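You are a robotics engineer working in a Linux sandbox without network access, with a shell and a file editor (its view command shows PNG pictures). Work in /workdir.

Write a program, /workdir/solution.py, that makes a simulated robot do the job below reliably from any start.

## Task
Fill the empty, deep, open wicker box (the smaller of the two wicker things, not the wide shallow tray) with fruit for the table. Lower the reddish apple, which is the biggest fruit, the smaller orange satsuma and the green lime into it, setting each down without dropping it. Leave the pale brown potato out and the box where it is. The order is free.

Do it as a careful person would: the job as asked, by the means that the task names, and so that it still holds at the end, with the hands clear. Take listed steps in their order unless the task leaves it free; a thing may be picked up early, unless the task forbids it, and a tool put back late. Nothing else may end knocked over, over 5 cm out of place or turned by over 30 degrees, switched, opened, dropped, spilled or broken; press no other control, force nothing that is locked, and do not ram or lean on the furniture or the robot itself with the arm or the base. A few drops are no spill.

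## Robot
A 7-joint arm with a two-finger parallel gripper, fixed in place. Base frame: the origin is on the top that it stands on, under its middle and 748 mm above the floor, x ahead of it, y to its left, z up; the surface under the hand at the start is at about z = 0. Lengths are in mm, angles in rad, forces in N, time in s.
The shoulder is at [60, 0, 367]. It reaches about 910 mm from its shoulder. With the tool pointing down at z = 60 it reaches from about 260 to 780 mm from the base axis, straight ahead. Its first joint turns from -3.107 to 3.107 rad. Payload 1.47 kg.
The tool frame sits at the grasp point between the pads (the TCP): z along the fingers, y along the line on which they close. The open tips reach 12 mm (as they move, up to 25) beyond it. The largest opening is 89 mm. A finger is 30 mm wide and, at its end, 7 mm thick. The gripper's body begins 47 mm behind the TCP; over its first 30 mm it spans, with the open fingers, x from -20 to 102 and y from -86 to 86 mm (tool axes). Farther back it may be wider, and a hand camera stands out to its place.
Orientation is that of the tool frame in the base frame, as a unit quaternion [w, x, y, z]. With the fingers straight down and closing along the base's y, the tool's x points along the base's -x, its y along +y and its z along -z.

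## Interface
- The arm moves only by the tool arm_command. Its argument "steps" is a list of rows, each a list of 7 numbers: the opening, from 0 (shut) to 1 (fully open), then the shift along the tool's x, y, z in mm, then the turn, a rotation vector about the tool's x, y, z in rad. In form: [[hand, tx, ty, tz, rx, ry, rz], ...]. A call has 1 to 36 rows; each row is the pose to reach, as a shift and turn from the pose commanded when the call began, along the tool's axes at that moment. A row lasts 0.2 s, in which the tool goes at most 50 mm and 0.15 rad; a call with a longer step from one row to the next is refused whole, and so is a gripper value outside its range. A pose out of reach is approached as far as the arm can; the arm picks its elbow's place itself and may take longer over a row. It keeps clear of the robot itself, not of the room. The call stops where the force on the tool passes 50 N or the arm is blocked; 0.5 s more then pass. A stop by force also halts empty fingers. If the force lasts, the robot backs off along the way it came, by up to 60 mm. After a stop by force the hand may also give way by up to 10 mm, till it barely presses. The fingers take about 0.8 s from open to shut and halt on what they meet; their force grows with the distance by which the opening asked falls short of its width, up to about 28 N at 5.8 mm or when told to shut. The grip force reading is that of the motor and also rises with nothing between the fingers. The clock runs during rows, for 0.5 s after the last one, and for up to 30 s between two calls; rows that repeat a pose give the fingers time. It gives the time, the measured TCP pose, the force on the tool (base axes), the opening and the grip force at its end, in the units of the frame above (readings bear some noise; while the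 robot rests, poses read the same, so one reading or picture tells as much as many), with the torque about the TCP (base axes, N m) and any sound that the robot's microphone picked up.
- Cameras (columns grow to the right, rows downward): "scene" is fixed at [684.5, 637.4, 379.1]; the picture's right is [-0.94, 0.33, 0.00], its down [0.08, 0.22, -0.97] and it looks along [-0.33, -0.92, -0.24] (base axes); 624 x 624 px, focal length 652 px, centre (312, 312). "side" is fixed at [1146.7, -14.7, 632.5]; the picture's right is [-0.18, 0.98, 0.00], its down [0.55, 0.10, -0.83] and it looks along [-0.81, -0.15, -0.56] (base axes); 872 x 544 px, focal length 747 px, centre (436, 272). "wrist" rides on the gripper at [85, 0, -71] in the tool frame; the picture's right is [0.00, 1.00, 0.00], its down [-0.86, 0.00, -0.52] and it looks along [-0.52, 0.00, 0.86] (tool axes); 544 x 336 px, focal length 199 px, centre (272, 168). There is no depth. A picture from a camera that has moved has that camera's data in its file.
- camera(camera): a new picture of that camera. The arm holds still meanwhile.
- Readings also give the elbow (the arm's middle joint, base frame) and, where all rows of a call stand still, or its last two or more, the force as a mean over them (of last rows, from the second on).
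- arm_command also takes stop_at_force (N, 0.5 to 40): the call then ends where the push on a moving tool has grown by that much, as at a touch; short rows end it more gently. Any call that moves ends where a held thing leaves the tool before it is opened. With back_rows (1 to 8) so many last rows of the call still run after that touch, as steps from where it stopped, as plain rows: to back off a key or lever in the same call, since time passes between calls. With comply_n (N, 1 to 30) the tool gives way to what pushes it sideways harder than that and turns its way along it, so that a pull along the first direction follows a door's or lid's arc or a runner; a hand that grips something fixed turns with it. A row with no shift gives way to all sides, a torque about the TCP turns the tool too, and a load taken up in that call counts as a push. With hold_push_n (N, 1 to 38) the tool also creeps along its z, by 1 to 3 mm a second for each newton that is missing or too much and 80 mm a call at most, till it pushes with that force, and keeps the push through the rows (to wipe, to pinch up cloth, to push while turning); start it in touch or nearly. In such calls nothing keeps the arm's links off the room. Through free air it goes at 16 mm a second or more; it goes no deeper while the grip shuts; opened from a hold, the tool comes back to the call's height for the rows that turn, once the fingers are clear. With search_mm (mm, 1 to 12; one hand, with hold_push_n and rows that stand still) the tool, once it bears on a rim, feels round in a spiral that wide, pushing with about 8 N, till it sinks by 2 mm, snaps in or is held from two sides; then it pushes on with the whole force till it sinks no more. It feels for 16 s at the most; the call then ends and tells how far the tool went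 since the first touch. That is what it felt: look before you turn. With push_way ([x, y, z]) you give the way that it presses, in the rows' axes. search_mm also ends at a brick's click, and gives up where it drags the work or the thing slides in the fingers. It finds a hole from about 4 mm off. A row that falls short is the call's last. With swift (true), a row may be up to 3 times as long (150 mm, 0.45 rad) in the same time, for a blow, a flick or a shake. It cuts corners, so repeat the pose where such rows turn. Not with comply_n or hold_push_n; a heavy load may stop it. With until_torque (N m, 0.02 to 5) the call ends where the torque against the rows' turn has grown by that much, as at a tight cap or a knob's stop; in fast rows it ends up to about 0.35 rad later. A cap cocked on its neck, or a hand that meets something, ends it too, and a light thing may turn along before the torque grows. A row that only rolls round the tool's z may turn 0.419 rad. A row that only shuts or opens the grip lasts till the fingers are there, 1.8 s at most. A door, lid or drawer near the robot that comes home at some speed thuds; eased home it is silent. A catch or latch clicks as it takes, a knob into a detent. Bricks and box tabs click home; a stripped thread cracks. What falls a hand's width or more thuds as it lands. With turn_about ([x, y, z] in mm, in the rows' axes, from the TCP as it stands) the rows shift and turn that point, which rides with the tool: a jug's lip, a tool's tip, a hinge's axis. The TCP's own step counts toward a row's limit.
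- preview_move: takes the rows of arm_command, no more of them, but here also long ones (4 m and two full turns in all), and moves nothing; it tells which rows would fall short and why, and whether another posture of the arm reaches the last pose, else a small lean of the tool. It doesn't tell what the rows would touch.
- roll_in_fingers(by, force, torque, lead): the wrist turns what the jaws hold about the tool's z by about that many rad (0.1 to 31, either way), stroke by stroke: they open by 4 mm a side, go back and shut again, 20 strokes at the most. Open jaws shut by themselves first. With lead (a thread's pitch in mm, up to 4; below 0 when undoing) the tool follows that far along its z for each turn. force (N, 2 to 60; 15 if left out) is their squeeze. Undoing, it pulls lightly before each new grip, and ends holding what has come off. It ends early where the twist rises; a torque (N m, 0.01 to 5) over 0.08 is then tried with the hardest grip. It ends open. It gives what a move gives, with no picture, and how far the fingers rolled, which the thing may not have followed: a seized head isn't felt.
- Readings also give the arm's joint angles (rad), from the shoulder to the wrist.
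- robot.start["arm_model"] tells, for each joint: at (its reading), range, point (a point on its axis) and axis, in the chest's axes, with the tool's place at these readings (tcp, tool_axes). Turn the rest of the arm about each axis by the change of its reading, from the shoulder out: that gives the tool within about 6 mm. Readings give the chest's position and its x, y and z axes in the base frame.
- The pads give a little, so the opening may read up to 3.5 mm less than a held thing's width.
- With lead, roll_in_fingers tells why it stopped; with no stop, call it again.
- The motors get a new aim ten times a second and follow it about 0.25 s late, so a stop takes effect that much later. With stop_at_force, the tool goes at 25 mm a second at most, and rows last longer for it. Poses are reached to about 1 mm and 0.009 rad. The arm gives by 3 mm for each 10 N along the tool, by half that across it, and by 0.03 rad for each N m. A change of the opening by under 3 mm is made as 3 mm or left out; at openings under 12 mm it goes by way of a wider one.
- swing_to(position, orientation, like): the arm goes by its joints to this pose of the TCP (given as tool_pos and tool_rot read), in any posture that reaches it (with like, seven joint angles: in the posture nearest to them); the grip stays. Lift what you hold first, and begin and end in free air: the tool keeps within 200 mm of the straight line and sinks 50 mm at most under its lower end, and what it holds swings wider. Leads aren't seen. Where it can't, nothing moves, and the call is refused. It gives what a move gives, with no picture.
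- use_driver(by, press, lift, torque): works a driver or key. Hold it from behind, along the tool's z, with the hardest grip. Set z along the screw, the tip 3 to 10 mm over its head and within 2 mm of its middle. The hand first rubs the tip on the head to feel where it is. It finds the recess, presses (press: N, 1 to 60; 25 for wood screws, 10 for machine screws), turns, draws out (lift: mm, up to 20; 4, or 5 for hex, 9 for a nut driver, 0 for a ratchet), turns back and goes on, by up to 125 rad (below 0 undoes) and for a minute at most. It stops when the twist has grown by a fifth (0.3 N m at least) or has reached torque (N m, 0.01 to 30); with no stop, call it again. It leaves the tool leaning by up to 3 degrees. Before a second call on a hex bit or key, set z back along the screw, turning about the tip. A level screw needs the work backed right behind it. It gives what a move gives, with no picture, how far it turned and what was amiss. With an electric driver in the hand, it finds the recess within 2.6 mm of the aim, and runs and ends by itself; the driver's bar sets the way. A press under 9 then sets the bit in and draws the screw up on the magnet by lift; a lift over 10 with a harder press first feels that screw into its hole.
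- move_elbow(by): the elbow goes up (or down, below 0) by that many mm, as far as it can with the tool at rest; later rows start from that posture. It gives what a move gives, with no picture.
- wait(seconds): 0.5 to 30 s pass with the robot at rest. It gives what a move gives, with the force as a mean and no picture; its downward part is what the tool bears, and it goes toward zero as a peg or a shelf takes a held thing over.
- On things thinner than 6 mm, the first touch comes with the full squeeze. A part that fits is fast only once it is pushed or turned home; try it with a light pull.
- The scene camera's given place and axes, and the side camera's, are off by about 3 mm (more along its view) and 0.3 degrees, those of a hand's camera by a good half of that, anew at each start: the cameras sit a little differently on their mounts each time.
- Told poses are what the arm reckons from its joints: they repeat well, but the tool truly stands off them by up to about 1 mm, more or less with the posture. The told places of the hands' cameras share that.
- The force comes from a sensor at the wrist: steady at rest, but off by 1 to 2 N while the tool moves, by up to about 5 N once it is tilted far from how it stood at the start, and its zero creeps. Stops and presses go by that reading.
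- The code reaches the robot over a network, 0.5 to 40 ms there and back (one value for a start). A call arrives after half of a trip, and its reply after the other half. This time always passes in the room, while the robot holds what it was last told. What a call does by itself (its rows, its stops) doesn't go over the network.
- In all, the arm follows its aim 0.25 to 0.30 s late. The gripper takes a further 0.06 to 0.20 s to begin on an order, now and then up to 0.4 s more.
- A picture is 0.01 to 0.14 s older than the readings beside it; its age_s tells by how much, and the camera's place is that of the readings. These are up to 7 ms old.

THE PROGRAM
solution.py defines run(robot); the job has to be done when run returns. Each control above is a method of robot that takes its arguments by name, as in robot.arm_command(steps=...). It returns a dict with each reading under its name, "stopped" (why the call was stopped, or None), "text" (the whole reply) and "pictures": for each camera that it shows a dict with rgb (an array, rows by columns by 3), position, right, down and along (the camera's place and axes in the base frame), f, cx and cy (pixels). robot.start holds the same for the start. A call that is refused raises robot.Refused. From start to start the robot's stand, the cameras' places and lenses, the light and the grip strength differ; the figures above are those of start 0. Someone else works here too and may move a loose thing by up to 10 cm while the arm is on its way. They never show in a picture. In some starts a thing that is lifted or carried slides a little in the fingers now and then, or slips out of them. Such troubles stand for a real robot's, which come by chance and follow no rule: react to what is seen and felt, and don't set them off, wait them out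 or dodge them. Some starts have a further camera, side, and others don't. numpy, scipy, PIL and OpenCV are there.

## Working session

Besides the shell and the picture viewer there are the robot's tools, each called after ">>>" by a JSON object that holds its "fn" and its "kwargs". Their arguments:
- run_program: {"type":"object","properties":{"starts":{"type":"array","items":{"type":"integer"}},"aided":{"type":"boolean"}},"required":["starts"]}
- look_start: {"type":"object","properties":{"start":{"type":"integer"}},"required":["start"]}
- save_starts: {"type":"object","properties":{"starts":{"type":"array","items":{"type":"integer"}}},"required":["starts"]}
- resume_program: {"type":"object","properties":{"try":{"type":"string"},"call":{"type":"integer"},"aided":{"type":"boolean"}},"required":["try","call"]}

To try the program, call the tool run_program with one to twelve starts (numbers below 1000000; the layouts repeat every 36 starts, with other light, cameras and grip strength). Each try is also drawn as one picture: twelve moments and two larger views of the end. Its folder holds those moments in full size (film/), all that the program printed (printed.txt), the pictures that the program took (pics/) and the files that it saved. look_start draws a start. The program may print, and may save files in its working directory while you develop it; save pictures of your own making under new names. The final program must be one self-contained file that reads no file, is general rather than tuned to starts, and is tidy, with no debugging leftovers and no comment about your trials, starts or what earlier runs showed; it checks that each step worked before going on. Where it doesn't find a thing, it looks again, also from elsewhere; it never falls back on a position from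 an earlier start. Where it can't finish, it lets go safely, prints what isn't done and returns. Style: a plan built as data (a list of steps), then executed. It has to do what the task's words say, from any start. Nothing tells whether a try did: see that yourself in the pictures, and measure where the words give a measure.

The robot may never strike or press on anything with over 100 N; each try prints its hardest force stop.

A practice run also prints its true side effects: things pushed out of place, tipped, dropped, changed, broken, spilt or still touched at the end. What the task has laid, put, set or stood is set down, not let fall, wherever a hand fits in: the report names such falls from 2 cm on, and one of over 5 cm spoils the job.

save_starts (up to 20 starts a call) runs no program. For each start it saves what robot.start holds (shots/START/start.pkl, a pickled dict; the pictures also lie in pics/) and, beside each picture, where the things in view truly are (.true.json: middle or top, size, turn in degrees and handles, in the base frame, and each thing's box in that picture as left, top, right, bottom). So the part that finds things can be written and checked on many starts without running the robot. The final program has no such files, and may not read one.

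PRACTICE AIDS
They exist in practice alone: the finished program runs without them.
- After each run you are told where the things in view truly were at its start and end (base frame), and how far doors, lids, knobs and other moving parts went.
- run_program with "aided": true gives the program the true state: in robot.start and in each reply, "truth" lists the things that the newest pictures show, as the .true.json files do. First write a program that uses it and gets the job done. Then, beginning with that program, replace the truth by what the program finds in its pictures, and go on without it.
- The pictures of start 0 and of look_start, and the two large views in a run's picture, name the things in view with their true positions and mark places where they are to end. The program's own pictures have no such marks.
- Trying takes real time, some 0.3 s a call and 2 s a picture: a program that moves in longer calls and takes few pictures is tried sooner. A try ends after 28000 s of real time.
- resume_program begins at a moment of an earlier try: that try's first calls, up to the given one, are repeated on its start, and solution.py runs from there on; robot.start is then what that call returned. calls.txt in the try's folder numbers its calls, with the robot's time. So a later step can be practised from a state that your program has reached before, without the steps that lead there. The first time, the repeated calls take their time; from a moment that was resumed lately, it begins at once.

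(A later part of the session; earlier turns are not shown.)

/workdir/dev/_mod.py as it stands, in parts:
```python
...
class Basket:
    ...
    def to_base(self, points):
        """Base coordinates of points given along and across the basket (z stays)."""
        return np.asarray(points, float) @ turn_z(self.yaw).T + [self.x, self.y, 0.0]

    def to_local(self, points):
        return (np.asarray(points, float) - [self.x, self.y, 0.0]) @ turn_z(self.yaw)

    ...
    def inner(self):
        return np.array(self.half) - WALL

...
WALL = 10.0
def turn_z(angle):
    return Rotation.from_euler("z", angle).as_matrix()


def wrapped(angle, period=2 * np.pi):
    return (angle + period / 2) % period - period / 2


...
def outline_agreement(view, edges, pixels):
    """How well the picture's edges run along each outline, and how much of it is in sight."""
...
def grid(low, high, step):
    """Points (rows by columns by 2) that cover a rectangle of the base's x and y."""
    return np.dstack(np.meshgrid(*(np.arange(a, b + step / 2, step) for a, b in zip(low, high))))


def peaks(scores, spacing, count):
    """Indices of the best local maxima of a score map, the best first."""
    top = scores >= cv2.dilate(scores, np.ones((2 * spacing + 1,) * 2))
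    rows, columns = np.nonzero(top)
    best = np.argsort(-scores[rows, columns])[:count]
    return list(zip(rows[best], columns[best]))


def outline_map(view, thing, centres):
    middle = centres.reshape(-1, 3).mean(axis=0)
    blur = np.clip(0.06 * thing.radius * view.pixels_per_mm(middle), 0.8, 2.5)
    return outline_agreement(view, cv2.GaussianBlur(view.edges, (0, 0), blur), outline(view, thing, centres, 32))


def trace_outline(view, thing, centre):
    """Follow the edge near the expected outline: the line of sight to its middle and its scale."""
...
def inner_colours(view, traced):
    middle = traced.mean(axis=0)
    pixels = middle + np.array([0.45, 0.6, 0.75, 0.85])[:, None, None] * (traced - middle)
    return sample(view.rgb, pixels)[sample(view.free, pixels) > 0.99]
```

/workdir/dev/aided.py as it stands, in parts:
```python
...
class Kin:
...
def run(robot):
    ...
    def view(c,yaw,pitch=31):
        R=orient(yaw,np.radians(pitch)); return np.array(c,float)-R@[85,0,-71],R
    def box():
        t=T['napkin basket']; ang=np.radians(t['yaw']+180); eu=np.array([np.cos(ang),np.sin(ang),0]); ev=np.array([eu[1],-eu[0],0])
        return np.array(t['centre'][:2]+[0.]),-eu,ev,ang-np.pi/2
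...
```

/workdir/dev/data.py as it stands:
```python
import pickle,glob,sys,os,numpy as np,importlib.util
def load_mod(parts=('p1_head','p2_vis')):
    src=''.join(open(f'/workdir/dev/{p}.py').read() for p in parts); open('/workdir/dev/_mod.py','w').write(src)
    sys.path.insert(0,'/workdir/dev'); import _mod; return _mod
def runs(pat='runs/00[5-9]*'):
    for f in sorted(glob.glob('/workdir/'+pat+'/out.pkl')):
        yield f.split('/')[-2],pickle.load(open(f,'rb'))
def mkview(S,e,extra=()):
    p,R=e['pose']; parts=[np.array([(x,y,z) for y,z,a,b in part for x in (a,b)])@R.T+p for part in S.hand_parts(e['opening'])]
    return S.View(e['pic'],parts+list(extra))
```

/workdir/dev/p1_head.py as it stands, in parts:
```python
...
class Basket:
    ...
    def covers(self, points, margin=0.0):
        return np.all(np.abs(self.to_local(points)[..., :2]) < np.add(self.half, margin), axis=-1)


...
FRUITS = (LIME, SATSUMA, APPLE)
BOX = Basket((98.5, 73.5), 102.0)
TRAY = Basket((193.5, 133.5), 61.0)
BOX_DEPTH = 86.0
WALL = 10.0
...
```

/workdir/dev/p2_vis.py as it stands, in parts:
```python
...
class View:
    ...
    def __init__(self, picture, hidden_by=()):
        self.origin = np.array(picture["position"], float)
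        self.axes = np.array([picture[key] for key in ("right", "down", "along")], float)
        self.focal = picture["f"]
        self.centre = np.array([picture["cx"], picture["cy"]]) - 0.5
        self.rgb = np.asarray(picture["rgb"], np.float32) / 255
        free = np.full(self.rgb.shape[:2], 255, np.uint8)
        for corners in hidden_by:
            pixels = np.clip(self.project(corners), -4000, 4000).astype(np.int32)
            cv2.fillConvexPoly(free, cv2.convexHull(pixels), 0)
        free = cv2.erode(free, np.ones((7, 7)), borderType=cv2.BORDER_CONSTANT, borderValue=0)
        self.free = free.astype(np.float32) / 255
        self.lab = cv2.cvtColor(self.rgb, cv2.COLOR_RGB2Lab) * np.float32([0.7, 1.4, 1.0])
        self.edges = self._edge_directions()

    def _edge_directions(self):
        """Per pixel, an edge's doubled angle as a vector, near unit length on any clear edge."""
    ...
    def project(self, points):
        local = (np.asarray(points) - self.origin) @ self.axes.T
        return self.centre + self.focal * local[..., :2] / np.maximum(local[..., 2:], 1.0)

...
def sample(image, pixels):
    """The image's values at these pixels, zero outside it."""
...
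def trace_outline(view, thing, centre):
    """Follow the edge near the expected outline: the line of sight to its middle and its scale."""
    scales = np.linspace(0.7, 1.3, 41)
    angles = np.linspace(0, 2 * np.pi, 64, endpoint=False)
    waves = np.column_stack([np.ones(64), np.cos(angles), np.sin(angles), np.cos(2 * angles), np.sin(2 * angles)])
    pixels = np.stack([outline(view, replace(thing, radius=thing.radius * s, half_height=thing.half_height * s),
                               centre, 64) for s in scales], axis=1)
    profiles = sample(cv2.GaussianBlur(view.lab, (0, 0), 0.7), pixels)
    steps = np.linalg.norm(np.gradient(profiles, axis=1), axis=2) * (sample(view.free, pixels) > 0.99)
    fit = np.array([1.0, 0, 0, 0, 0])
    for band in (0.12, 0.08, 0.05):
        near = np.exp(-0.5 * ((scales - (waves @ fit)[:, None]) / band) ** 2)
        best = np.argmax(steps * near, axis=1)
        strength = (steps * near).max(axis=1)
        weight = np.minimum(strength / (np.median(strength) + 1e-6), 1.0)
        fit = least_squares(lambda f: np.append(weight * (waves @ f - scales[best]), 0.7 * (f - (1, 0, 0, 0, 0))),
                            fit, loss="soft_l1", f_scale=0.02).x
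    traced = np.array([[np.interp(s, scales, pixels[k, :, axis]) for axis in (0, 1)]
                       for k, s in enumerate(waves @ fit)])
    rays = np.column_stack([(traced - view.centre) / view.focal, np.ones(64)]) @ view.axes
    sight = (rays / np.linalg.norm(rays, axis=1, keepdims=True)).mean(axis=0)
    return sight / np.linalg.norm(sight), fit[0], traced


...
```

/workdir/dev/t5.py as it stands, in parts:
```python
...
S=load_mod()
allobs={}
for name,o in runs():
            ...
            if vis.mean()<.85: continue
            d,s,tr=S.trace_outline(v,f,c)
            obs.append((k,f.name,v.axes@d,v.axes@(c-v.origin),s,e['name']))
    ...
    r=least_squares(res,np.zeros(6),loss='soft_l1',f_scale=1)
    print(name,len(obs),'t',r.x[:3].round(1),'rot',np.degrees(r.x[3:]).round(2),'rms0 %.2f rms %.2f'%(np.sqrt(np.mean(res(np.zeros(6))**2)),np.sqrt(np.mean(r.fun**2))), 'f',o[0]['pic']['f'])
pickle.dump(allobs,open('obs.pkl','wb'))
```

View /workdir/dev/a.png

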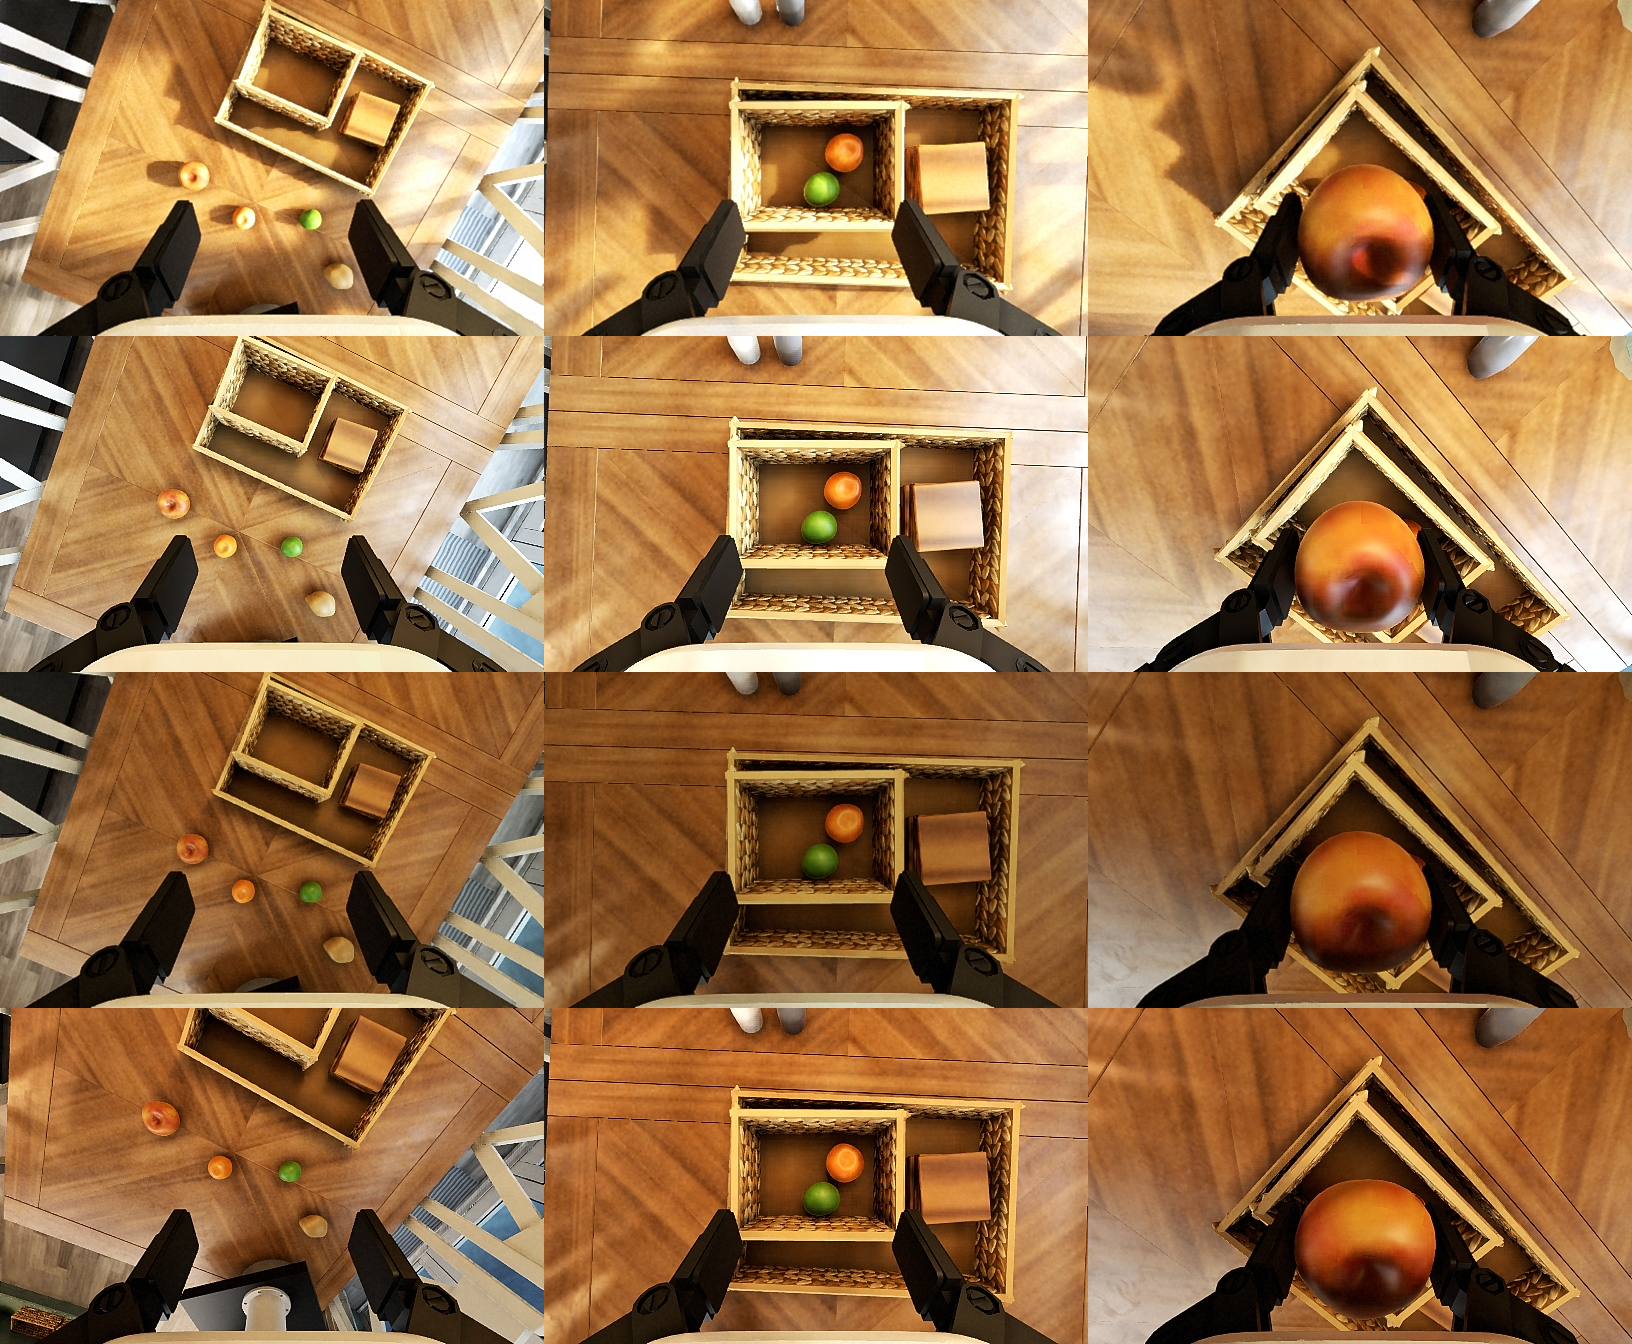

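```bash
cd /workdir/dev; python - <<'E'
s=open('p2_vis.py').read()
s=s.replace('''    sight = (rays / np.linalg.norm(rays, axis=1, keepdims=True)).mean(axis=0)
    return sight / np.linalg.norm(sight), fit[0], traced
''','''    rays /= np.linalg.norm(rays, axis=1, keepdims=True)
    sight = np.linalg.norm(np.roll(rays, 1, axis=0) - np.roll(rays, -1, axis=0), axis=1) @ rays
    return sight / np.linalg.norm(sight), fit, traced
''')
s=s.replace('''        self.edges = self._edge_directions()
''','''        self.edges = self._edge_directions()
        self.paleness = np.log(cv2.GaussianBlur(self.rgb[..., 1], (0, 0), 0.7) + 0.05)
''')
open('p2_vis.py','w').write(s)
E
cat > p3_rim.py <<'E'


def rim_contrast(pale, dark):
    return np.tanh((pale - dark) / 0.25)


def rim_score(sums, seen):
    """The mean contrast along a rim's four sides, with extra weight on the weakest in sight."""
    weakest = np.where(seen > 0.3, sums / (seen + 1e-6), 1.0).min(axis=0)
    return (sums.sum(axis=0) / np.maximum(seen.sum(axis=0), 3.5) + weakest) / 2


def search_rim(view, basket, middle, span):
    """The best place for the basket's pale rim within span of middle."""
    step, best_score, best = 3.0, -np.inf, None
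    count = int((span + basket.half[0]) / step)
    lens = np.array([[view.focal, 0, view.centre[0]], [0, view.focal, view.centre[1]], [0, 0, 1]]) @ view.axes
    for yaw in np.arange(0, np.pi, 5 / basket.half[0] / 1.5):
        frame = replace(basket, x=middle[0], y=middle[1], yaw=yaw)
        corner = frame.to_base([-count * step, -count * step, basket.top])
        warp = lens @ np.column_stack([turn_z(yaw)[:, :2] * step, corner - view.origin])
        plan, free = (cv2.warpPerspective(image, warp, (2 * count + 1,) * 2, flags=cv2.WARP_INVERSE_MAP | 1)
                      for image in (view.paleness, view.free))
        sums, seen = [], []
        for side, sign in ((0, -1), (0, 1), (1, -1), (1, 1)):
            inward, axis = sign * round(WALL * 0.9 / step), 1 - side
            contrast = (0.7 * rim_contrast(plan, np.roll(plan, inward, axis))
                        + 0.3 * rim_contrast(plan, np.roll(plan, -inward, axis)))
            usable = free * np.roll(free, inward, axis)
            window = np.roll((1, int(2 * basket.inner[1 - side] / step) | 1), side)
            to_middle = -sign * round((basket.half[side] - WALL / 2) / step)
            sums.append(np.roll(cv2.blur(contrast * usable, window), to_middle, axis))
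            seen.append(np.roll(cv2.blur(usable, window), to_middle, axis))
        edge = int(basket.half[0] / step)
        scores = rim_score(np.array(sums), np.array(seen))[edge:-edge, edge:-edge]
        row, column = np.unravel_index(scores.argmax(), scores.shape)
        if scores[row, column] > best_score:
            x, y, _ = frame.to_base([(column + edge - count) * step, (row + edge - count) * step, 0])
            best_score, best = scores[row, column], replace(frame, x=x, y=y)
    return best, best_score


def rim_edges(view, basket, offset):
    """Per side, the summed contrast across the rim's inner and outer edge and the share in sight."""
    along = np.linspace(-0.9, 0.9, 40)
    across = np.array([-WALL - offset, -WALL + offset, -offset, offset])
    points = np.full((4, 4, 40, 3), basket.top)
    for k, (side, sign) in enumerate(((0, -1), (0, 1), (1, -1), (1, 1))):
        points[k, ..., side] = sign * (basket.half[side] + across[:, None])
        points[k, ..., 1 - side] = along * basket.inner[1 - side]
    pixels = view.project(basket.to_base(points))
    pale, usable = sample(view.paleness, pixels), sample(view.free, pixels).min(axis=1)
    contrast = 0.6 * rim_contrast(pale[:, 1], pale[:, 0]) + 0.4 * rim_contrast(pale[:, 2], pale[:, 3])
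    return (contrast * usable).mean(axis=1), usable.mean(axis=1)


def fit_rim(view, basket, top_play):
    """The basket moved so that its rim lies on the picture's edges."""
    def moved(change):
        return replace(basket, x=basket.x + change[0], y=basket.y + change[1],
                       yaw=basket.yaw + change[2] / 100, top=basket.top + top_play * change[3])

    def misfit(change, offset):
        sums, seen = rim_edges(view, moved(change), offset)
        return -sums.sum() / (seen.sum() + 0.1) + 1e-4 * change[3] ** 2

    change = np.zeros(4)
    for offset in (3.5, 1.5):
        simplex = change + np.vstack([np.zeros(4), offset * np.eye(4)])
        change = minimize(misfit, change, args=(offset,), method="Nelder-Mead",
                          options=dict(initial_simplex=simplex, xatol=0.1, fatol=1e-3)).x
    return moved(change)
E
cat > t7.py <<'E'
from data import *; import cv2,time
from dataclasses import replace
S=load_mod(('p1_head','p2_vis','p3_rim'))
def tb(e,n='napkin basket',B=S.BOX):
    t=e['truth'][n]; return replace(B,x=t['centre'][0],y=t['centre'][1],yaw=np.radians(t['yaw']))
def err(b,t): return np.array([b.x-t.x,b.y-t.y,np.degrees(S.wrapped(b.yaw-t.yaw,np.pi)),b.top-t.top]).round(1)
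for name,o in runs():
    for e in o:
        if not(e['name'].startswith('survey1') or e['name']=='box_before_apple'): continue
        v=mkview(S,e); t0=time.time()
        b,s=S.search_rim(v,S.BOX,(500,0),450); t1=time.time()
        f=S.fit_rim(v,b,1); su,se=S.rim_edges(v,f,4)
        tr,s2=S.search_rim(v,S.TRAY,(500,0),450)
        print(name[4:],e['name'][:7],err(b,tb(e)),'%.2f'%s,err(f,tb(e)),(su/(se+1e-6)).round(2),se.min().round(2),'tray',err(tr,tb(e,'woven tray',S.TRAY)),'%.2f %.1fs'%(s2,t1-t0))
E
python t7.py
```

```text
start0 survey1 [-4.4 -2.4 -0.5  0. ] 0.76 [-5.3  0.1 -0.2  7. ] [0.97 0.58 0.65 0.83] 0.51 tray [-1.7 -2.3 -0.6  0. ] 0.65 1.1s
start0 box_bef [-0.1 -2.3 -0.5  0. ] 0.77 [-3.1 -1.8 -0.1 -1.7] [0.93 0.68 0.93 0.97] 0.77 tray [-1.7 -2.3 -0.6  0. ] 0.60 0.8s
start1 survey1 [-3.7 -1.2 -0.5  0. ] 0.85 [-2.1 -1.8 -0.4  1.8] [1.   0.81 0.87 0.85] 1.0 tray [130.2 866.2  72.5   0. ] 0.53 0.5s
start1 box_bef [-1.6  1.  -0.5  0. ] 0.86 [-4.1  0.1 -0.3  1.5] [0.93 0.85 0.98 0.94] 0.74 tray [-4.5 -3.7 -0.6  0. ] 0.65 0.6s
start10 survey1 [ 2.8 -3.1 -0.5  0. ] 0.71 [ 3.1 -3.7 -0.1  1.4] [0.99 0.63 0.86 0.81] 1.0 tray [126.6 868.1  77.4   0. ] 0.53 0.5s
start10 box_bef [ 2.8 -3.1 -0.5  0. ] 0.73 [ 2.3 -3.6  0.7  2.8] [0.97 0.56 0.96 0.82] 0.8 tray [ 1.3 -7.   0.4  0. ] 0.61 0.5s
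start11 survey1 [-4.7  5.1 -0.5  0. ] 0.76 [-3.2  3.7 -0.5  3.6] [1.   0.58 0.64 0.83] 0.83 tray [-3.   1.3 -0.6  0. ] 0.58 0.6s
start11 box_bef [ 1.8 -1.1 -0.5  0. ] 0.82 [ 2.   0.7 -0.3  1. ] [0.92 0.57 0.88 0.94] 0.78 tray [-165.7  279.    89.2    0. ] 0.59 0.5s
start2 survey1 [-2.4 -1.2 -0.5  0. ] 0.83 [-2.  -1.4 -0.3  4.7] [0.98 0.7  0.7  0.79] 0.79 tray [-1.  -5.1 -0.6  0. ] 0.65 0.5s
start2 box_bef [ 0.4 -2.5  1.5  0. ] 0.81 [-0.2 -1.2 -0.3  5.5] [0.93 0.52 0.92 0.94] 0.78 tray [-3.1 -3.  -0.6  0. ] 0.65 0.5s
start4 survey1 [ 2.6  1.1 -0.5  0. ] 0.88 [1.9 0.8 0.  7. ] [1.   0.93 0.82 0.83] 1.0 tray [ 1.8 -5.9 -0.6  0. ] 0.56 0.4s
start4 box_bef [ 2.4 -1.5  1.5  0. ] 0.95 [ 3.7  1.  -0.1  2.1] [0.98 0.8  0.97 0.97] 0.8 tray [ 1.3 -2.8  0.4  0. ] 0.82 0.4sTraceback (most recent call last):
  File "/workdir/dev/t7.py", line 14, in <module>
    print(name[4:],e['name'][:7],err(b,tb(e)),'%.2f'%s,err(f,tb(e)),(su/(se+1e-6)).round(2),se.min().round(2),'tray',err(tr,tb(e,'woven tray',S.TRAY)),'%.2f %.1fs'%(s2,t1-t0))
                                                                                                                            ~~^^^^^^^^^^^^^^^^^^^^^^^
  File "/workdir/dev/t7.py", line 5, in tb
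    t=e['truth'][n]; return replace(B,x=t['centre'][0],y=t['centre'][1],yaw=np.radians(t['yaw']))
      ~~~~~~~~~~^^^
KeyError: 'woven tray'
```

```bash
cd /workdir/dev; sed -i 's/d,s,tr=S.trace_outline(v,f,c)$/d,s,tr=S.trace_outline(v,f,c); s=s[0]/' t5.py; sed -i 's/^pickle.dump(allobs.*/pickle.dump(cal,open("cal.pkl","wb"))/; s/^allobs={}/allobs={}; cal={}/; s/^    print(name,len(obs)/    cal[name]=r.x\n    print(name,len(obs)/' t5.py; python t5.py
```

```text
005_start0 28 t [-1.   0.9 -0.6] rot [-0.03 -0.01  0.15] rms0 1.17 rms 0.72 f 199.0
005_start1 29 t [-1.6 -1.   2.1] rot [ 0.05 -0.12  0.06] rms0 1.31 rms 0.73 f 199.0
005_start10 29 t [-1.3  2.5 -0.8] rot [ 0.07 -0.03  0.1 ] rms0 2.34 rms 0.74 f 199.0
005_start11 29 t [ 1.8  1.7 -1.2] rot [-0.13  0.08  0.04] rms0 1.52 rms 0.85 f 199.0
005_start2 29 t [-1.9  1.6  0.6] rot [-0.11 -0.17  0.24] rms0 1.30 rms 0.69 f 199.0
005_start4 29 t [-0.9  4.2  2.2] rot [-0.24 -0.25  0.02] rms0 2.36 rms 1.18 f 199.0
006_start12 33 t [ 2.3 -0.2 -1.8] rot [-0.12  0.06 -0.08] rms0 1.83 rms 0.99 f 199.0
006_start13 31 t [ 1.2  2.  -0.8] rot [0.06 0.21 0.19] rms0 1.82 rms 0.72 f 199.0
006_start14 32 t [ 0.1  0.2 -0.6] rot [0.1  0.08 0.11] rms0 1.14 rms 0.95 f 199.0
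006_start15 33 t [-0.6 -0.9 -2. ] rot [-0.04 -0.09  0.09] rms0 1.28 rms 0.87 f 199.0
006_start16 31 t [0.5 1.7 2. ] rot [-0.    0.1   0.21] rms0 1.41 rms 0.77 f 199.0
006_start17 33 t [-0.7  0.5  0.5] rot [-0.06 -0.09  0.03] rms0 0.82 rms 0.78 f 199.0
006_start3 33 t [-2.3  2.4 -1.3] rot [-0.22 -0.05  0.2 ] rms0 2.06 rms 0.95 f 199.0
006_start5 32 t [-1.   1.1  2.6] rot [-0.12 -0.26 -0.02] rms0 1.11 rms 0.73 f 199.0
006_start6 33 t [-1.   2.3  4.9] rot [ 0.06 -0.17  0.15] rms0 2.52 rms 1.08 f 199.0
006_start7 31 t [ 0.9 -0.4  1.3] rot [-0.05  0.09 -0.12] rms0 1.08 rms 0.76 f 199.0
006_start8 32 t [0.1 2.1 2.3] rot [-0.04 -0.17  0.15] rms0 1.76 rms 0.90 f 199.0
006_start9 33 t [-1.1  0.9  1. ] rot [ 0.04 -0.01  0.18] rms0 1.52 rms 1.09 f 199.0
```

```bash
cd /workdir/dev; python - <<'E'
s=open('p3_rim.py').read()
s=s.replace('''    weakest = np.where(seen > 0.3, sums / (seen + 1e-6), 1.0).min(axis=0)
    return (sums.sum(axis=0) / np.maximum(seen.sum(axis=0), 3.5) + weakest) / 2
''','''    mean = sums.sum(axis=0) / np.maximum(seen.sum(axis=0), 3.3)
    return (mean + np.minimum(mean, np.where(seen > 0.3, sums / (seen + 1e-6), 1.0).min(axis=0))) / 2
''')
open('p3_rim.py','w').write(s)
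E
cat > t8.py <<'E'
from data import *; import cv2,time
from dataclasses import replace
from scipy.spatial.transform import Rotation as Rot
S=load_mod(('p1_head','p2_vis','p3_rim'))
cal=pickle.load(open('cal.pkl','rb'))
def tb(e,n='napkin basket',B=S.BOX):
    t=e['truth'][n]; return replace(B,x=t['centre'][0],y=t['centre'][1],yaw=np.radians(t['yaw']))
def calib(v,p):
    v.origin=v.origin+p[:3]@v.axes; v.axes=Rot.from_rotvec(p[3:]).as_matrix()@v.axes
prof={}
off=np.arange(-22,12.1,.5)
for name,o in runs():
    for e in o:
        if not e['name'].startswith('box_before_lime'): continue
        v=mkview(S,e); calib(v,cal[name]); b=tb(e)
        b=replace(S.fit_rim(v,b,0))
        for k,(side,sign) in enumerate(((0,-1),(0,1),(1,-1),(1,1))):
            P=np.full((len(off),30,3),b.top); P[...,side]=sign*(b.half[side]+off[:,None]); P[...,1-side]=np.linspace(-.5,.5,30)*b.inner[1-side]
            p=S.sample(v.paleness,v.project(b.to_base(P))).mean(1); g=np.gradient(p)
            i=(off>-15)&(off<-5); j=(off>-4)&(off<5)
            prof.setdefault(k,[]).append((off[i][g[i].argmax()],off[j][g[j].argmin()]))
        t=tb(e); print(name,np.round(t.to_local([b.x,b.y,0])[:2],1),round(np.degrees(b.yaw-t.yaw),1),round(S.fit_rim(v,b,1).top,1))
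for k in prof: print(k,np.median(prof[k],0),np.std(prof[k],0).round(1))
E
python t8.py
```

```text
005_start0 [ 0.8 -2. ] 0.0 101.3
005_start1 [1.5 0.6] 0.1 101.9
005_start10 [1.7 1.7] 0.1 102.5
005_start11 [ 0.5 -0.5] -0.0 104.3
005_start2 [ 1.5 -1.7] 0.0 103.3
005_start4 [ 1.7 -1.3] 0.0 106.9
006_start12 [-0.3 -1.9] -0.1 101.4
006_start13 [ 1.1 -1.7] 0.5 101.9
006_start14 [ 0.5 -2.7] 0.2 101.4
006_start15 [ 1.1 -2.3] 0.2 101.9
006_start16 [1.1 0.9] 1.2 107.0
006_start17 [ 0.8 -0.4] 0.3 106.1
006_start3 [-0.7 -1.5] -0.1 105.7
006_start5 [ 0.9 -2.2] 0.3 106.7
006_start6 [-2.2 -1. ] 0.3 107.8
006_start7 [-0. -1.] 1.2 101.0
006_start8 [-1.3 -1.1] 0.3 104.8
006_start9 [ 1.7 -1.3] 0.4 107.5
0 [-12.5   1.5] [1.3 1.2]
1 [-14.   1.] [1.5 1.2]
2 [-12.    1.5] [1.4 1.2]
3 [-11.5   2.5] [2.  1.3]
```

```bash
cd /workdir/dev; cat > t9.py <<'E'
exec(open('t8.py').read().split('prof={}')[0])
ims=[]
for name,o in runs():
    if not name.endswith(('t0','t4','t11','t16')): continue
    for e in o:
        if not e['name'].startswith('box_before_lime'): continue
        v=mkview(S,e); calib(v,cal[name]); b=tb(e)
        g=S.grid((-125,-100),(125,100),1/3); P=b.to_base(np.dstack([g,np.full(g.shape[:2],b.top)]))
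        im=(np.clip(S.sample(v.rgb,v.project(P)),0,1)*255).astype(np.uint8)
        for d,col in((0,(0,0,255)),(10,(0,255,255))):
            cv2.rectangle(im,(int((125-98.5+d)*3),int((100-73.5+d)*3)),(int((125+98.5-d)*3),int((100+73.5-d)*3)),col,1)
        ims.append(im)
cv2.imwrite('a.png',np.vstack([np.hstack(ims[:2]),np.hstack(ims[2:])])[...,::-1])
E
python t9.py
```

```text
(no output)
```

View /workdir/dev/a.png

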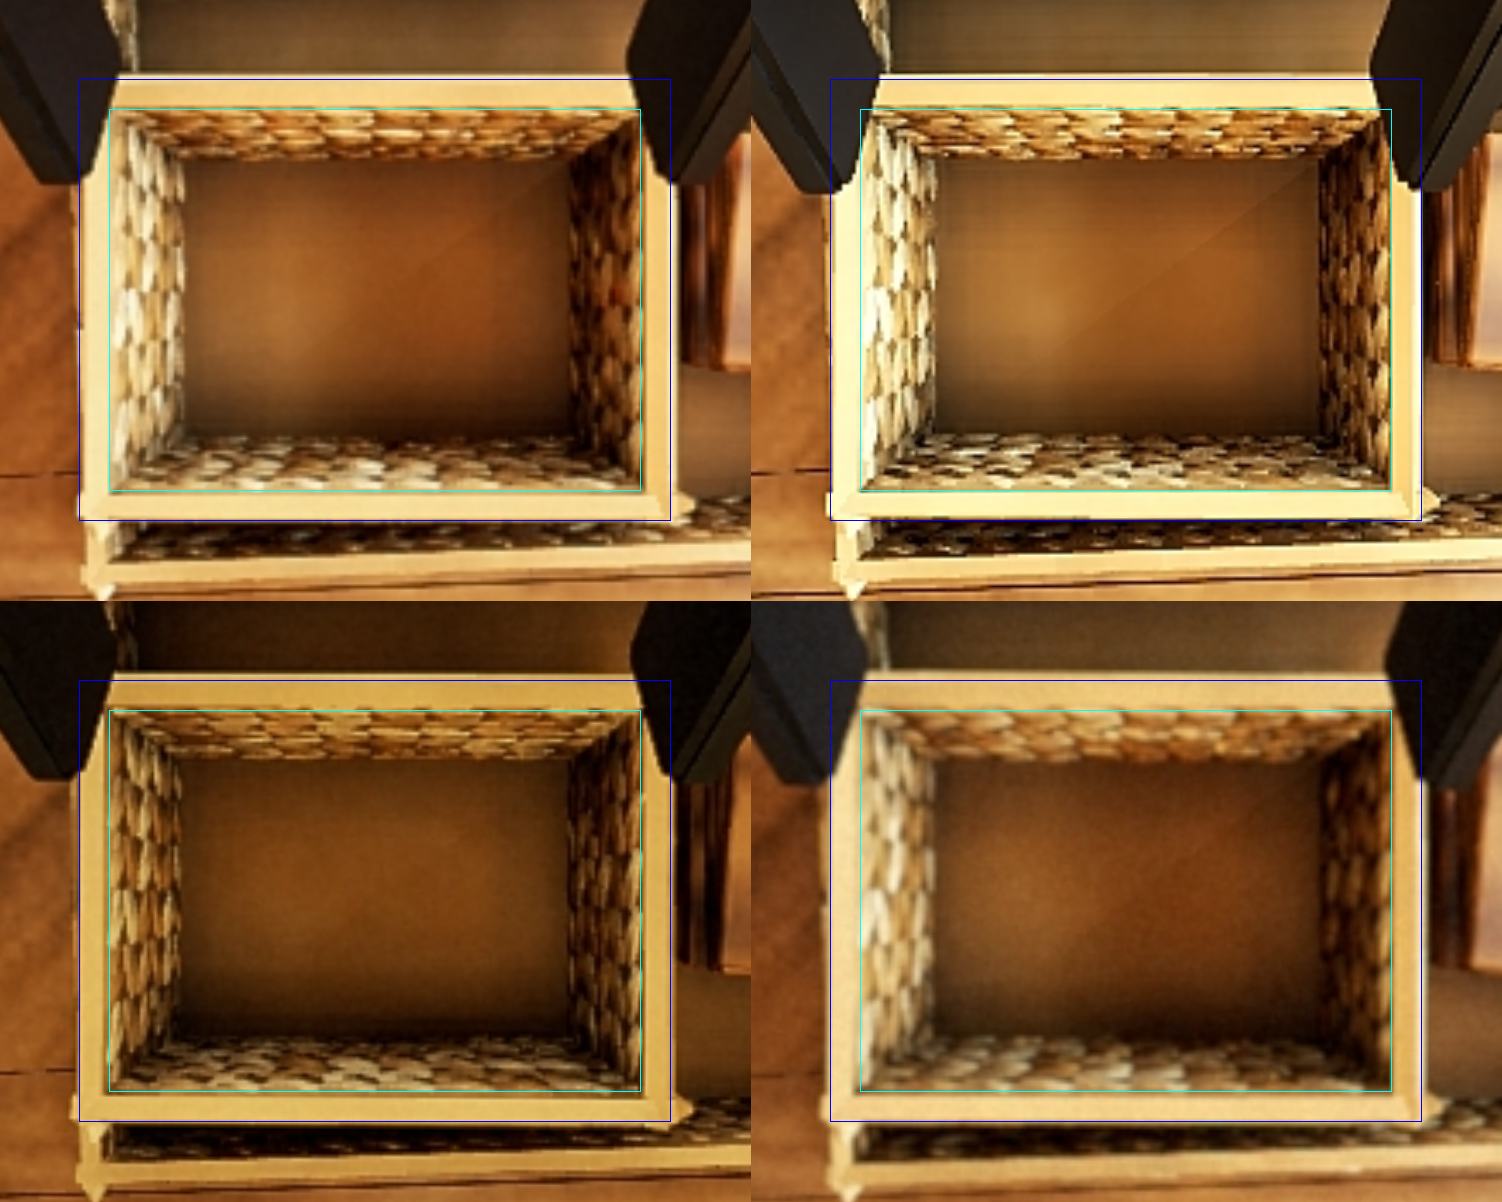

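```bash
cd /workdir/dev; python - <<'E'
s=open('p2_vis.py').read()
s=s.replace("self.paleness = np.log(cv2.GaussianBlur(self.rgb[..., 1], (0, 0), 0.7) + 0.05)","self.paleness = cv2.GaussianBlur(self.rgb[..., 1], (0, 0), 0.6)")
open('p2_vis.py','w').write(s)
s=open('p3_rim.py').read()
s=s.replace("return np.tanh((pale - dark) / 0.25)","return np.tanh(8 * (pale - dark) / (pale + dark + 0.1))")
s=s[:s.index('def rim_edges')]+'''def across_rim(view, basket, offsets):
    """Paleness by side, offset from the rim's middle line and place along it; and what is in sight."""
    points = np.full((4, len(offsets), 60, 3), basket.top)
    for k, (side, sign) in enumerate(SIDES):
        points[k, ..., side] = sign * (basket.half[side] - WALL / 2 + np.array(offsets)[:, None])
        points[k, ..., 1 - side] = np.linspace(-0.95, 0.95, 60) * basket.inner[1 - side]
    pixels = view.project(basket.to_base(points))
    return sample(view.paleness, pixels).transpose(1, 0, 2), sample(view.free, pixels).min(axis=1)


def fit_rim(view, basket, top_play):
    """The basket moved so that the edges of its rim lie on the picture's steepest steps."""
    def moved(change):
        return replace(basket, x=basket.x + change[0], y=basket.y + change[1],
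                       yaw=basket.yaw + change[2] / 100, top=basket.top + top_play * change[3])

    def misfit(change, gap):
        edge = WALL / 2 + 0.5
        pale, _ = across_rim(view, moved(change), (-edge - gap, -edge + gap, edge - gap, edge + gap))
        steps = (pale[1] - pale[0] + pale[2] - pale[3]) * seen
        return -steps.sum() / (level * seen.sum() + 1e-6) + 1e-4 * change[3] ** 2

    pale, seen = across_rim(view, basket, (-12, 0, 12))
    level, change = np.percentile(pale[1], 80), np.zeros(4)
    for gap in (4.0, 2.0):
        simplex = change + np.vstack([np.zeros(4), gap * np.eye(4)])
        change = minimize(misfit, change, args=(gap,), method="Nelder-Mead",
                          options=dict(initial_simplex=simplex, xatol=0.05, fatol=1e-4)).x
    return moved(change)
'''
s=s.replace("for side, sign in ((0, -1), (0, 1), (1, -1), (1, 1)):","for side, sign in SIDES:")
s="\n\nSIDES = ((0, -1), (0, 1), (1, -1), (1, 1))\n"+s
open('p3_rim.py','w').write(s)
E
cat > t10.py <<'E'
exec(open('t8.py').read().split('prof={}')[0])
rng=np.random.default_rng(0); st={}
for name,o in runs():
    row=[]
    for e in o:
        k=e['name']
        if k.split('_')[0] not in('box','over','rim'): continue
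        extra=[]
        p,R=e['pose']
        if k[:3]!='box':
            f=[f for f in S.FRUITS if f.name in k][0]; c=np.array(e['truth'][f.name]['centre'])
            u=rng.normal(size=(200,3)); extra=[c+u/np.linalg.norm(u,axis=1)[:,None]*(f.radius+1)]
        v=mkview(S,e,extra); calib(v,cal[name]); t=tb(e)
        b=replace(t,x=t.x+rng.uniform(-3,3),y=t.y+rng.uniform(-3,3),yaw=t.yaw+rng.uniform(-.02,.02))
        b=S.fit_rim(v,b,1 if k[:3]=='box' else 0)
        er=np.r_[t.to_local([b.x,b.y,0])[:2],np.degrees(b.yaw-t.yaw),b.top]
        st.setdefault(k,[]).append(er)
        if k[:3]=='box': row.append(er.round(1))
    print(name,*row)
for k,l in st.items(): print(k,np.mean(l,0).round(1),np.std(l,0).round(1),np.abs(np.array(l)-np.mean(l,0)).max(0).round(1))
E
python t10.py
```

```text
005_start0 [  1.4  -1.2   0.  103. ] [  1.9  -0.9   0.2 102.3] [ 1.700e+00 -7.000e-01  1.000e-01  1.021e+02] [  1.2  -0.5   0.3 103.1]
005_start1 [  0.6  -0.6   0.  102.8] [  0.5  -0.4   0.  103.9] [  1.5  -0.6   0.3 102.8] [  0.7  -1.1  -0.2 102.7]
005_start10 [  0.7   0.4   0.3 103.4] [ 5.00e-01 -1.00e-01  3.00e-01  1.04e+02] [  0.2   0.5   0.4 103.9] [  0.5   0.2   0.6 104.6]
005_start11 [ 1.000e-01 -6.000e-01 -1.000e-01  1.015e+02] [-1.000e-01 -1.200e+00  1.000e-01  1.019e+02] [  0.6  -1.1   0.2 100.6] [-4.00e-01 -9.00e-01 -1.00e-01  1.01e+02]
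005_start2 [ 8.00e-01 -5.00e-01  1.00e-01  1.04e+02] [1.800e+00 3.000e-01 1.000e-01 1.039e+02] [ 5.000e-01 -6.000e-01  1.000e-01  1.039e+02] [ 4.000e-01 -6.000e-01  1.000e-01  1.041e+02]
005_start4 [  0.3  -0.2   0.3 105.1] [ 0.000e+00  1.000e-01 -0.000e+00  1.055e+02] [ -0.2   0.    0.4 105.3] [ -0.5   0.    0.6 105.1]
006_start12 [  0.7  -1.3  -0.3 104.5] [ -1.2  -1.8   0.  104.2] [ -0.7  -2.6  -0.  103.3] [  0.   -2.1  -0.  102.7]
006_start13 [-1.00e-01 -1.00e+00  3.00e-01  1.03e+02] [-2.000e-01  1.000e-01  5.000e-01  1.038e+02] [ 9.000e-01 -7.000e-01  1.000e-01  1.037e+02] [3.000e-01 1.000e-01 2.000e-01 1.042e+02]
006_start14 [ 1.000e-01 -1.100e+00  0.000e+00  1.026e+02] [  0.4  -1.5   0.  102.6] [ 1.000e+00 -8.000e-01  1.000e-01  1.021e+02] [ 3.000e-01 -9.000e-01  1.000e-01  1.027e+02]
006_start15 [  0.5  -1.4  -0.  103.8] [  1.   -1.6   0.  103.4] [  1.5  -1.7   0.2 102.3] [ 1.000e-01 -2.100e+00 -2.000e-01  1.028e+02]
006_start16 [ 1.000e-01 -7.000e-01  3.000e-01  1.049e+02] [  0.9  -0.5   0.3 104.7] [  0.9   0.    0.2 104.5] [ 2.000e-01 -4.000e-01  1.000e-01  1.051e+02]
006_start17 [ 6.000e-01 -9.000e-01  1.000e-01  1.036e+02] [ 7.000e-01 -1.100e+00  1.000e-01  1.044e+02] [  0.2  -0.8   0.2 104.3] [ 5.000e-01 -8.000e-01  1.000e-01  1.044e+02]
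006_start3 [ 1.00e-01 -1.00e+00  0.00e+00  1.04e+02] [  0.9  -0.8   0.3 103.4] [  1.5   0.4   0.3 103.9] [ 6.000e-01 -1.000e+00  1.000e-01  1.035e+02]
006_start5 [ 1.00e-01 -1.40e+00  2.00e-01  1.04e+02] [  0.3  -1.5   0.2 104.2] [  0.5  -1.4  -0.  104.5] [ 2.000e-01 -1.800e+00 -1.000e-01  1.039e+02]
006_start6 [-0.000e+00 -1.000e-01 -0.000e+00  1.062e+02] [-0.000e+00  1.000e-01  2.000e-01  1.065e+02] [  0.    0.    0.2 106. ] [2.000e-01 1.000e-01 3.000e-01 1.065e+02]
006_start7 [ -0.5  -1.6   0.2 103.4] [-1.00e-01 -9.00e-01 -1.00e-01  1.04e+02] [ 1.000e-01 -6.000e-01  0.000e+00  1.041e+02] [  0.2  -1.2   0.2 103.4]
006_start8 [ -0.   -1.6   0.2 102.3] [ 6.000e-01 -8.000e-01 -1.000e-01  1.023e+02] [  0.4  -0.9   0.4 102.8] [-1.000e-01 -5.000e-01  3.000e-01  1.037e+02]
006_start9 [ -0.5  -0.5   0.2 105.3] [ 2.000e-01 -1.000e-01  1.000e-01  1.046e+02] [  0.2  -0.2   0.4 104.8] [ 2.000e-01 -1.000e-01  1.000e-01  1.047e+02]
box_before_lime [ 3.000e-01 -8.000e-01  1.000e-01  1.037e+02] [0.5 0.5 0.2 1.1] [1.2 1.2 0.4 2.5]
over_lime [ 4.00e-01 -1.70e+00  1.00e-01  1.02e+02] [0.9 0.4 0.2 0. ] [3.6 0.8 0.4 0. ]
rim_lime [ 1.00e-01 -1.40e+00  1.00e-01  1.02e+02] [0.5 0.5 0.2 0. ] [0.8 0.9 0.3 0. ]
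box_before_satsuma [ 5.000e-01 -7.000e-01  1.000e-01  1.039e+02] [0.7 0.6 0.1 1.1] [1.7 1.1 0.3 2.7]
over_satsuma [5.00e-01 1.00e-01 2.00e-01 1.02e+02] [0.7 0.8 0.2 0. ] [1.1 1.7 0.3 0. ]
rim_satsuma [  0.2   0.2   0.2 102. ] [0.6 0.8 0.2 0. ] [1.1 1.8 0.3 0. ]
box_before_apple [  0.6  -0.6   0.2 103.6] [0.6 0.7 0.1 1.3] [1.2 1.9 0.2 3. ]
over_apple [5.00e-01 2.00e-01 1.00e-01 1.02e+02] [1.1 0.9 0.2 0. ] [2.1 2.2 0.5 0. ]
rim_apple [ 2.00e-01  1.00e-01 -0.00e+00  1.02e+02] [0.6 0.8 0.1 0. ] [1.7 1.9 0.2 0. ]
box_end [ 3.000e-01 -8.000e-01  1.000e-01  1.038e+02] [0.4 0.7 0.2 1.2] [0.9 1.4 0.5 2.8]
```

```bash
cd /workdir/dev; sed -i 's/BOX = Basket((98.5, 73.5), 102.0)/BOX = Basket((98.5, 73.5), 103.0)/; s/BOX_DEPTH = 86.0/BOX_DEPTH = 87.0/' p1_head.py
cat > t11.py <<'E'
exec(open('t8.py').read().split('prof={}')[0])
POT={0:(205,-177,24),1:(134,-247,24),2:(170,-212,24)}
rows=[]; t0=time.time(); nv=0
for name,o in runs():
    n=int(name.split('start')[1])
    for e in o:
        k=e['name'].split('_')[0]
        if k not in('survey1','survey0','far','near','around','box'): continue
        v=mkview(S,e); calib(v,cal[name]); box=tb(e); nv+=1
        T={f.name:np.array(e['truth'][f.name]['centre'],float) for f in S.FRUITS if f.name in e['truth']}; T['potato']=np.array(POT[n%3],float)
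        span=500 if k[:3]=='sur' else 250
        mid=np.array([500,0]) if k[:3]=='sur' else e['pose'][0][:2]
        g=S.grid(mid-span,mid+span,4)
        for f in S.FRUITS+(S.POTATO,):
            C=np.dstack([g,np.zeros(g.shape[:2])]); C[...,2]=np.where(box.covers(C),16,0)+f.half_height
            ok=S.sample(v.free,v.project(C))>.5
            sc=np.zeros(ok.shape,np.float32); a,vis=S.outline_map(v,f,C[ok]); sc[ok]=a/np.maximum(vis,.8)
            for r,c in S.peaks(sc,5,6):
                if sc[r,c]<.25: continue
                d,fit,tr=S.trace_outline(v,f,C[r,c]); p=v.origin+d*(C[r,c][2]-v.origin[2])/d[2]
                d,fit,tr=S.trace_outline(v,f,p); p=v.origin+d*(C[r,c][2]-v.origin[2])/d[2]
                a2,vis2=S.outline_agreement(v,cv2.GaussianBlur(v.edges,(0,0),1),tr)
                col=S.inner_colours(v,tr)
                if len(col)<20: continue
                R,G,B=col.T
                hue=np.degrees(np.arctan2(np.sqrt(3)*(G-B),2*R-G-B)); sat=1-col.min(1)/(col.max(1)+1e-6)
                near=min(T,key=lambda t:np.linalg.norm((T[t]-p)[:2])); dist=np.linalg.norm((T[near]-p)[:2])
                rows.append(dict(run=name,view=e['name'],k=k[:6],tpl=f.name,true=near if dist<22 else 'none',dist=dist,p=p,coarse=sc[r,c],score=a2/max(vis2,.8),vis=vis2,scale=fit[0],obl=np.hypot(*fit[3:]),h20=np.percentile(hue,20),h50=np.median(hue),s50=np.median(sat),s85=np.percentile(sat,85),val=np.median(col.max(1)),steep=-d[2]))
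print((time.time()-t0)/nv)
pickle.dump(rows,open('rows.pkl','wb'))
E
timeout 570 python t11.py
```

```text
0.4689184824625651
```

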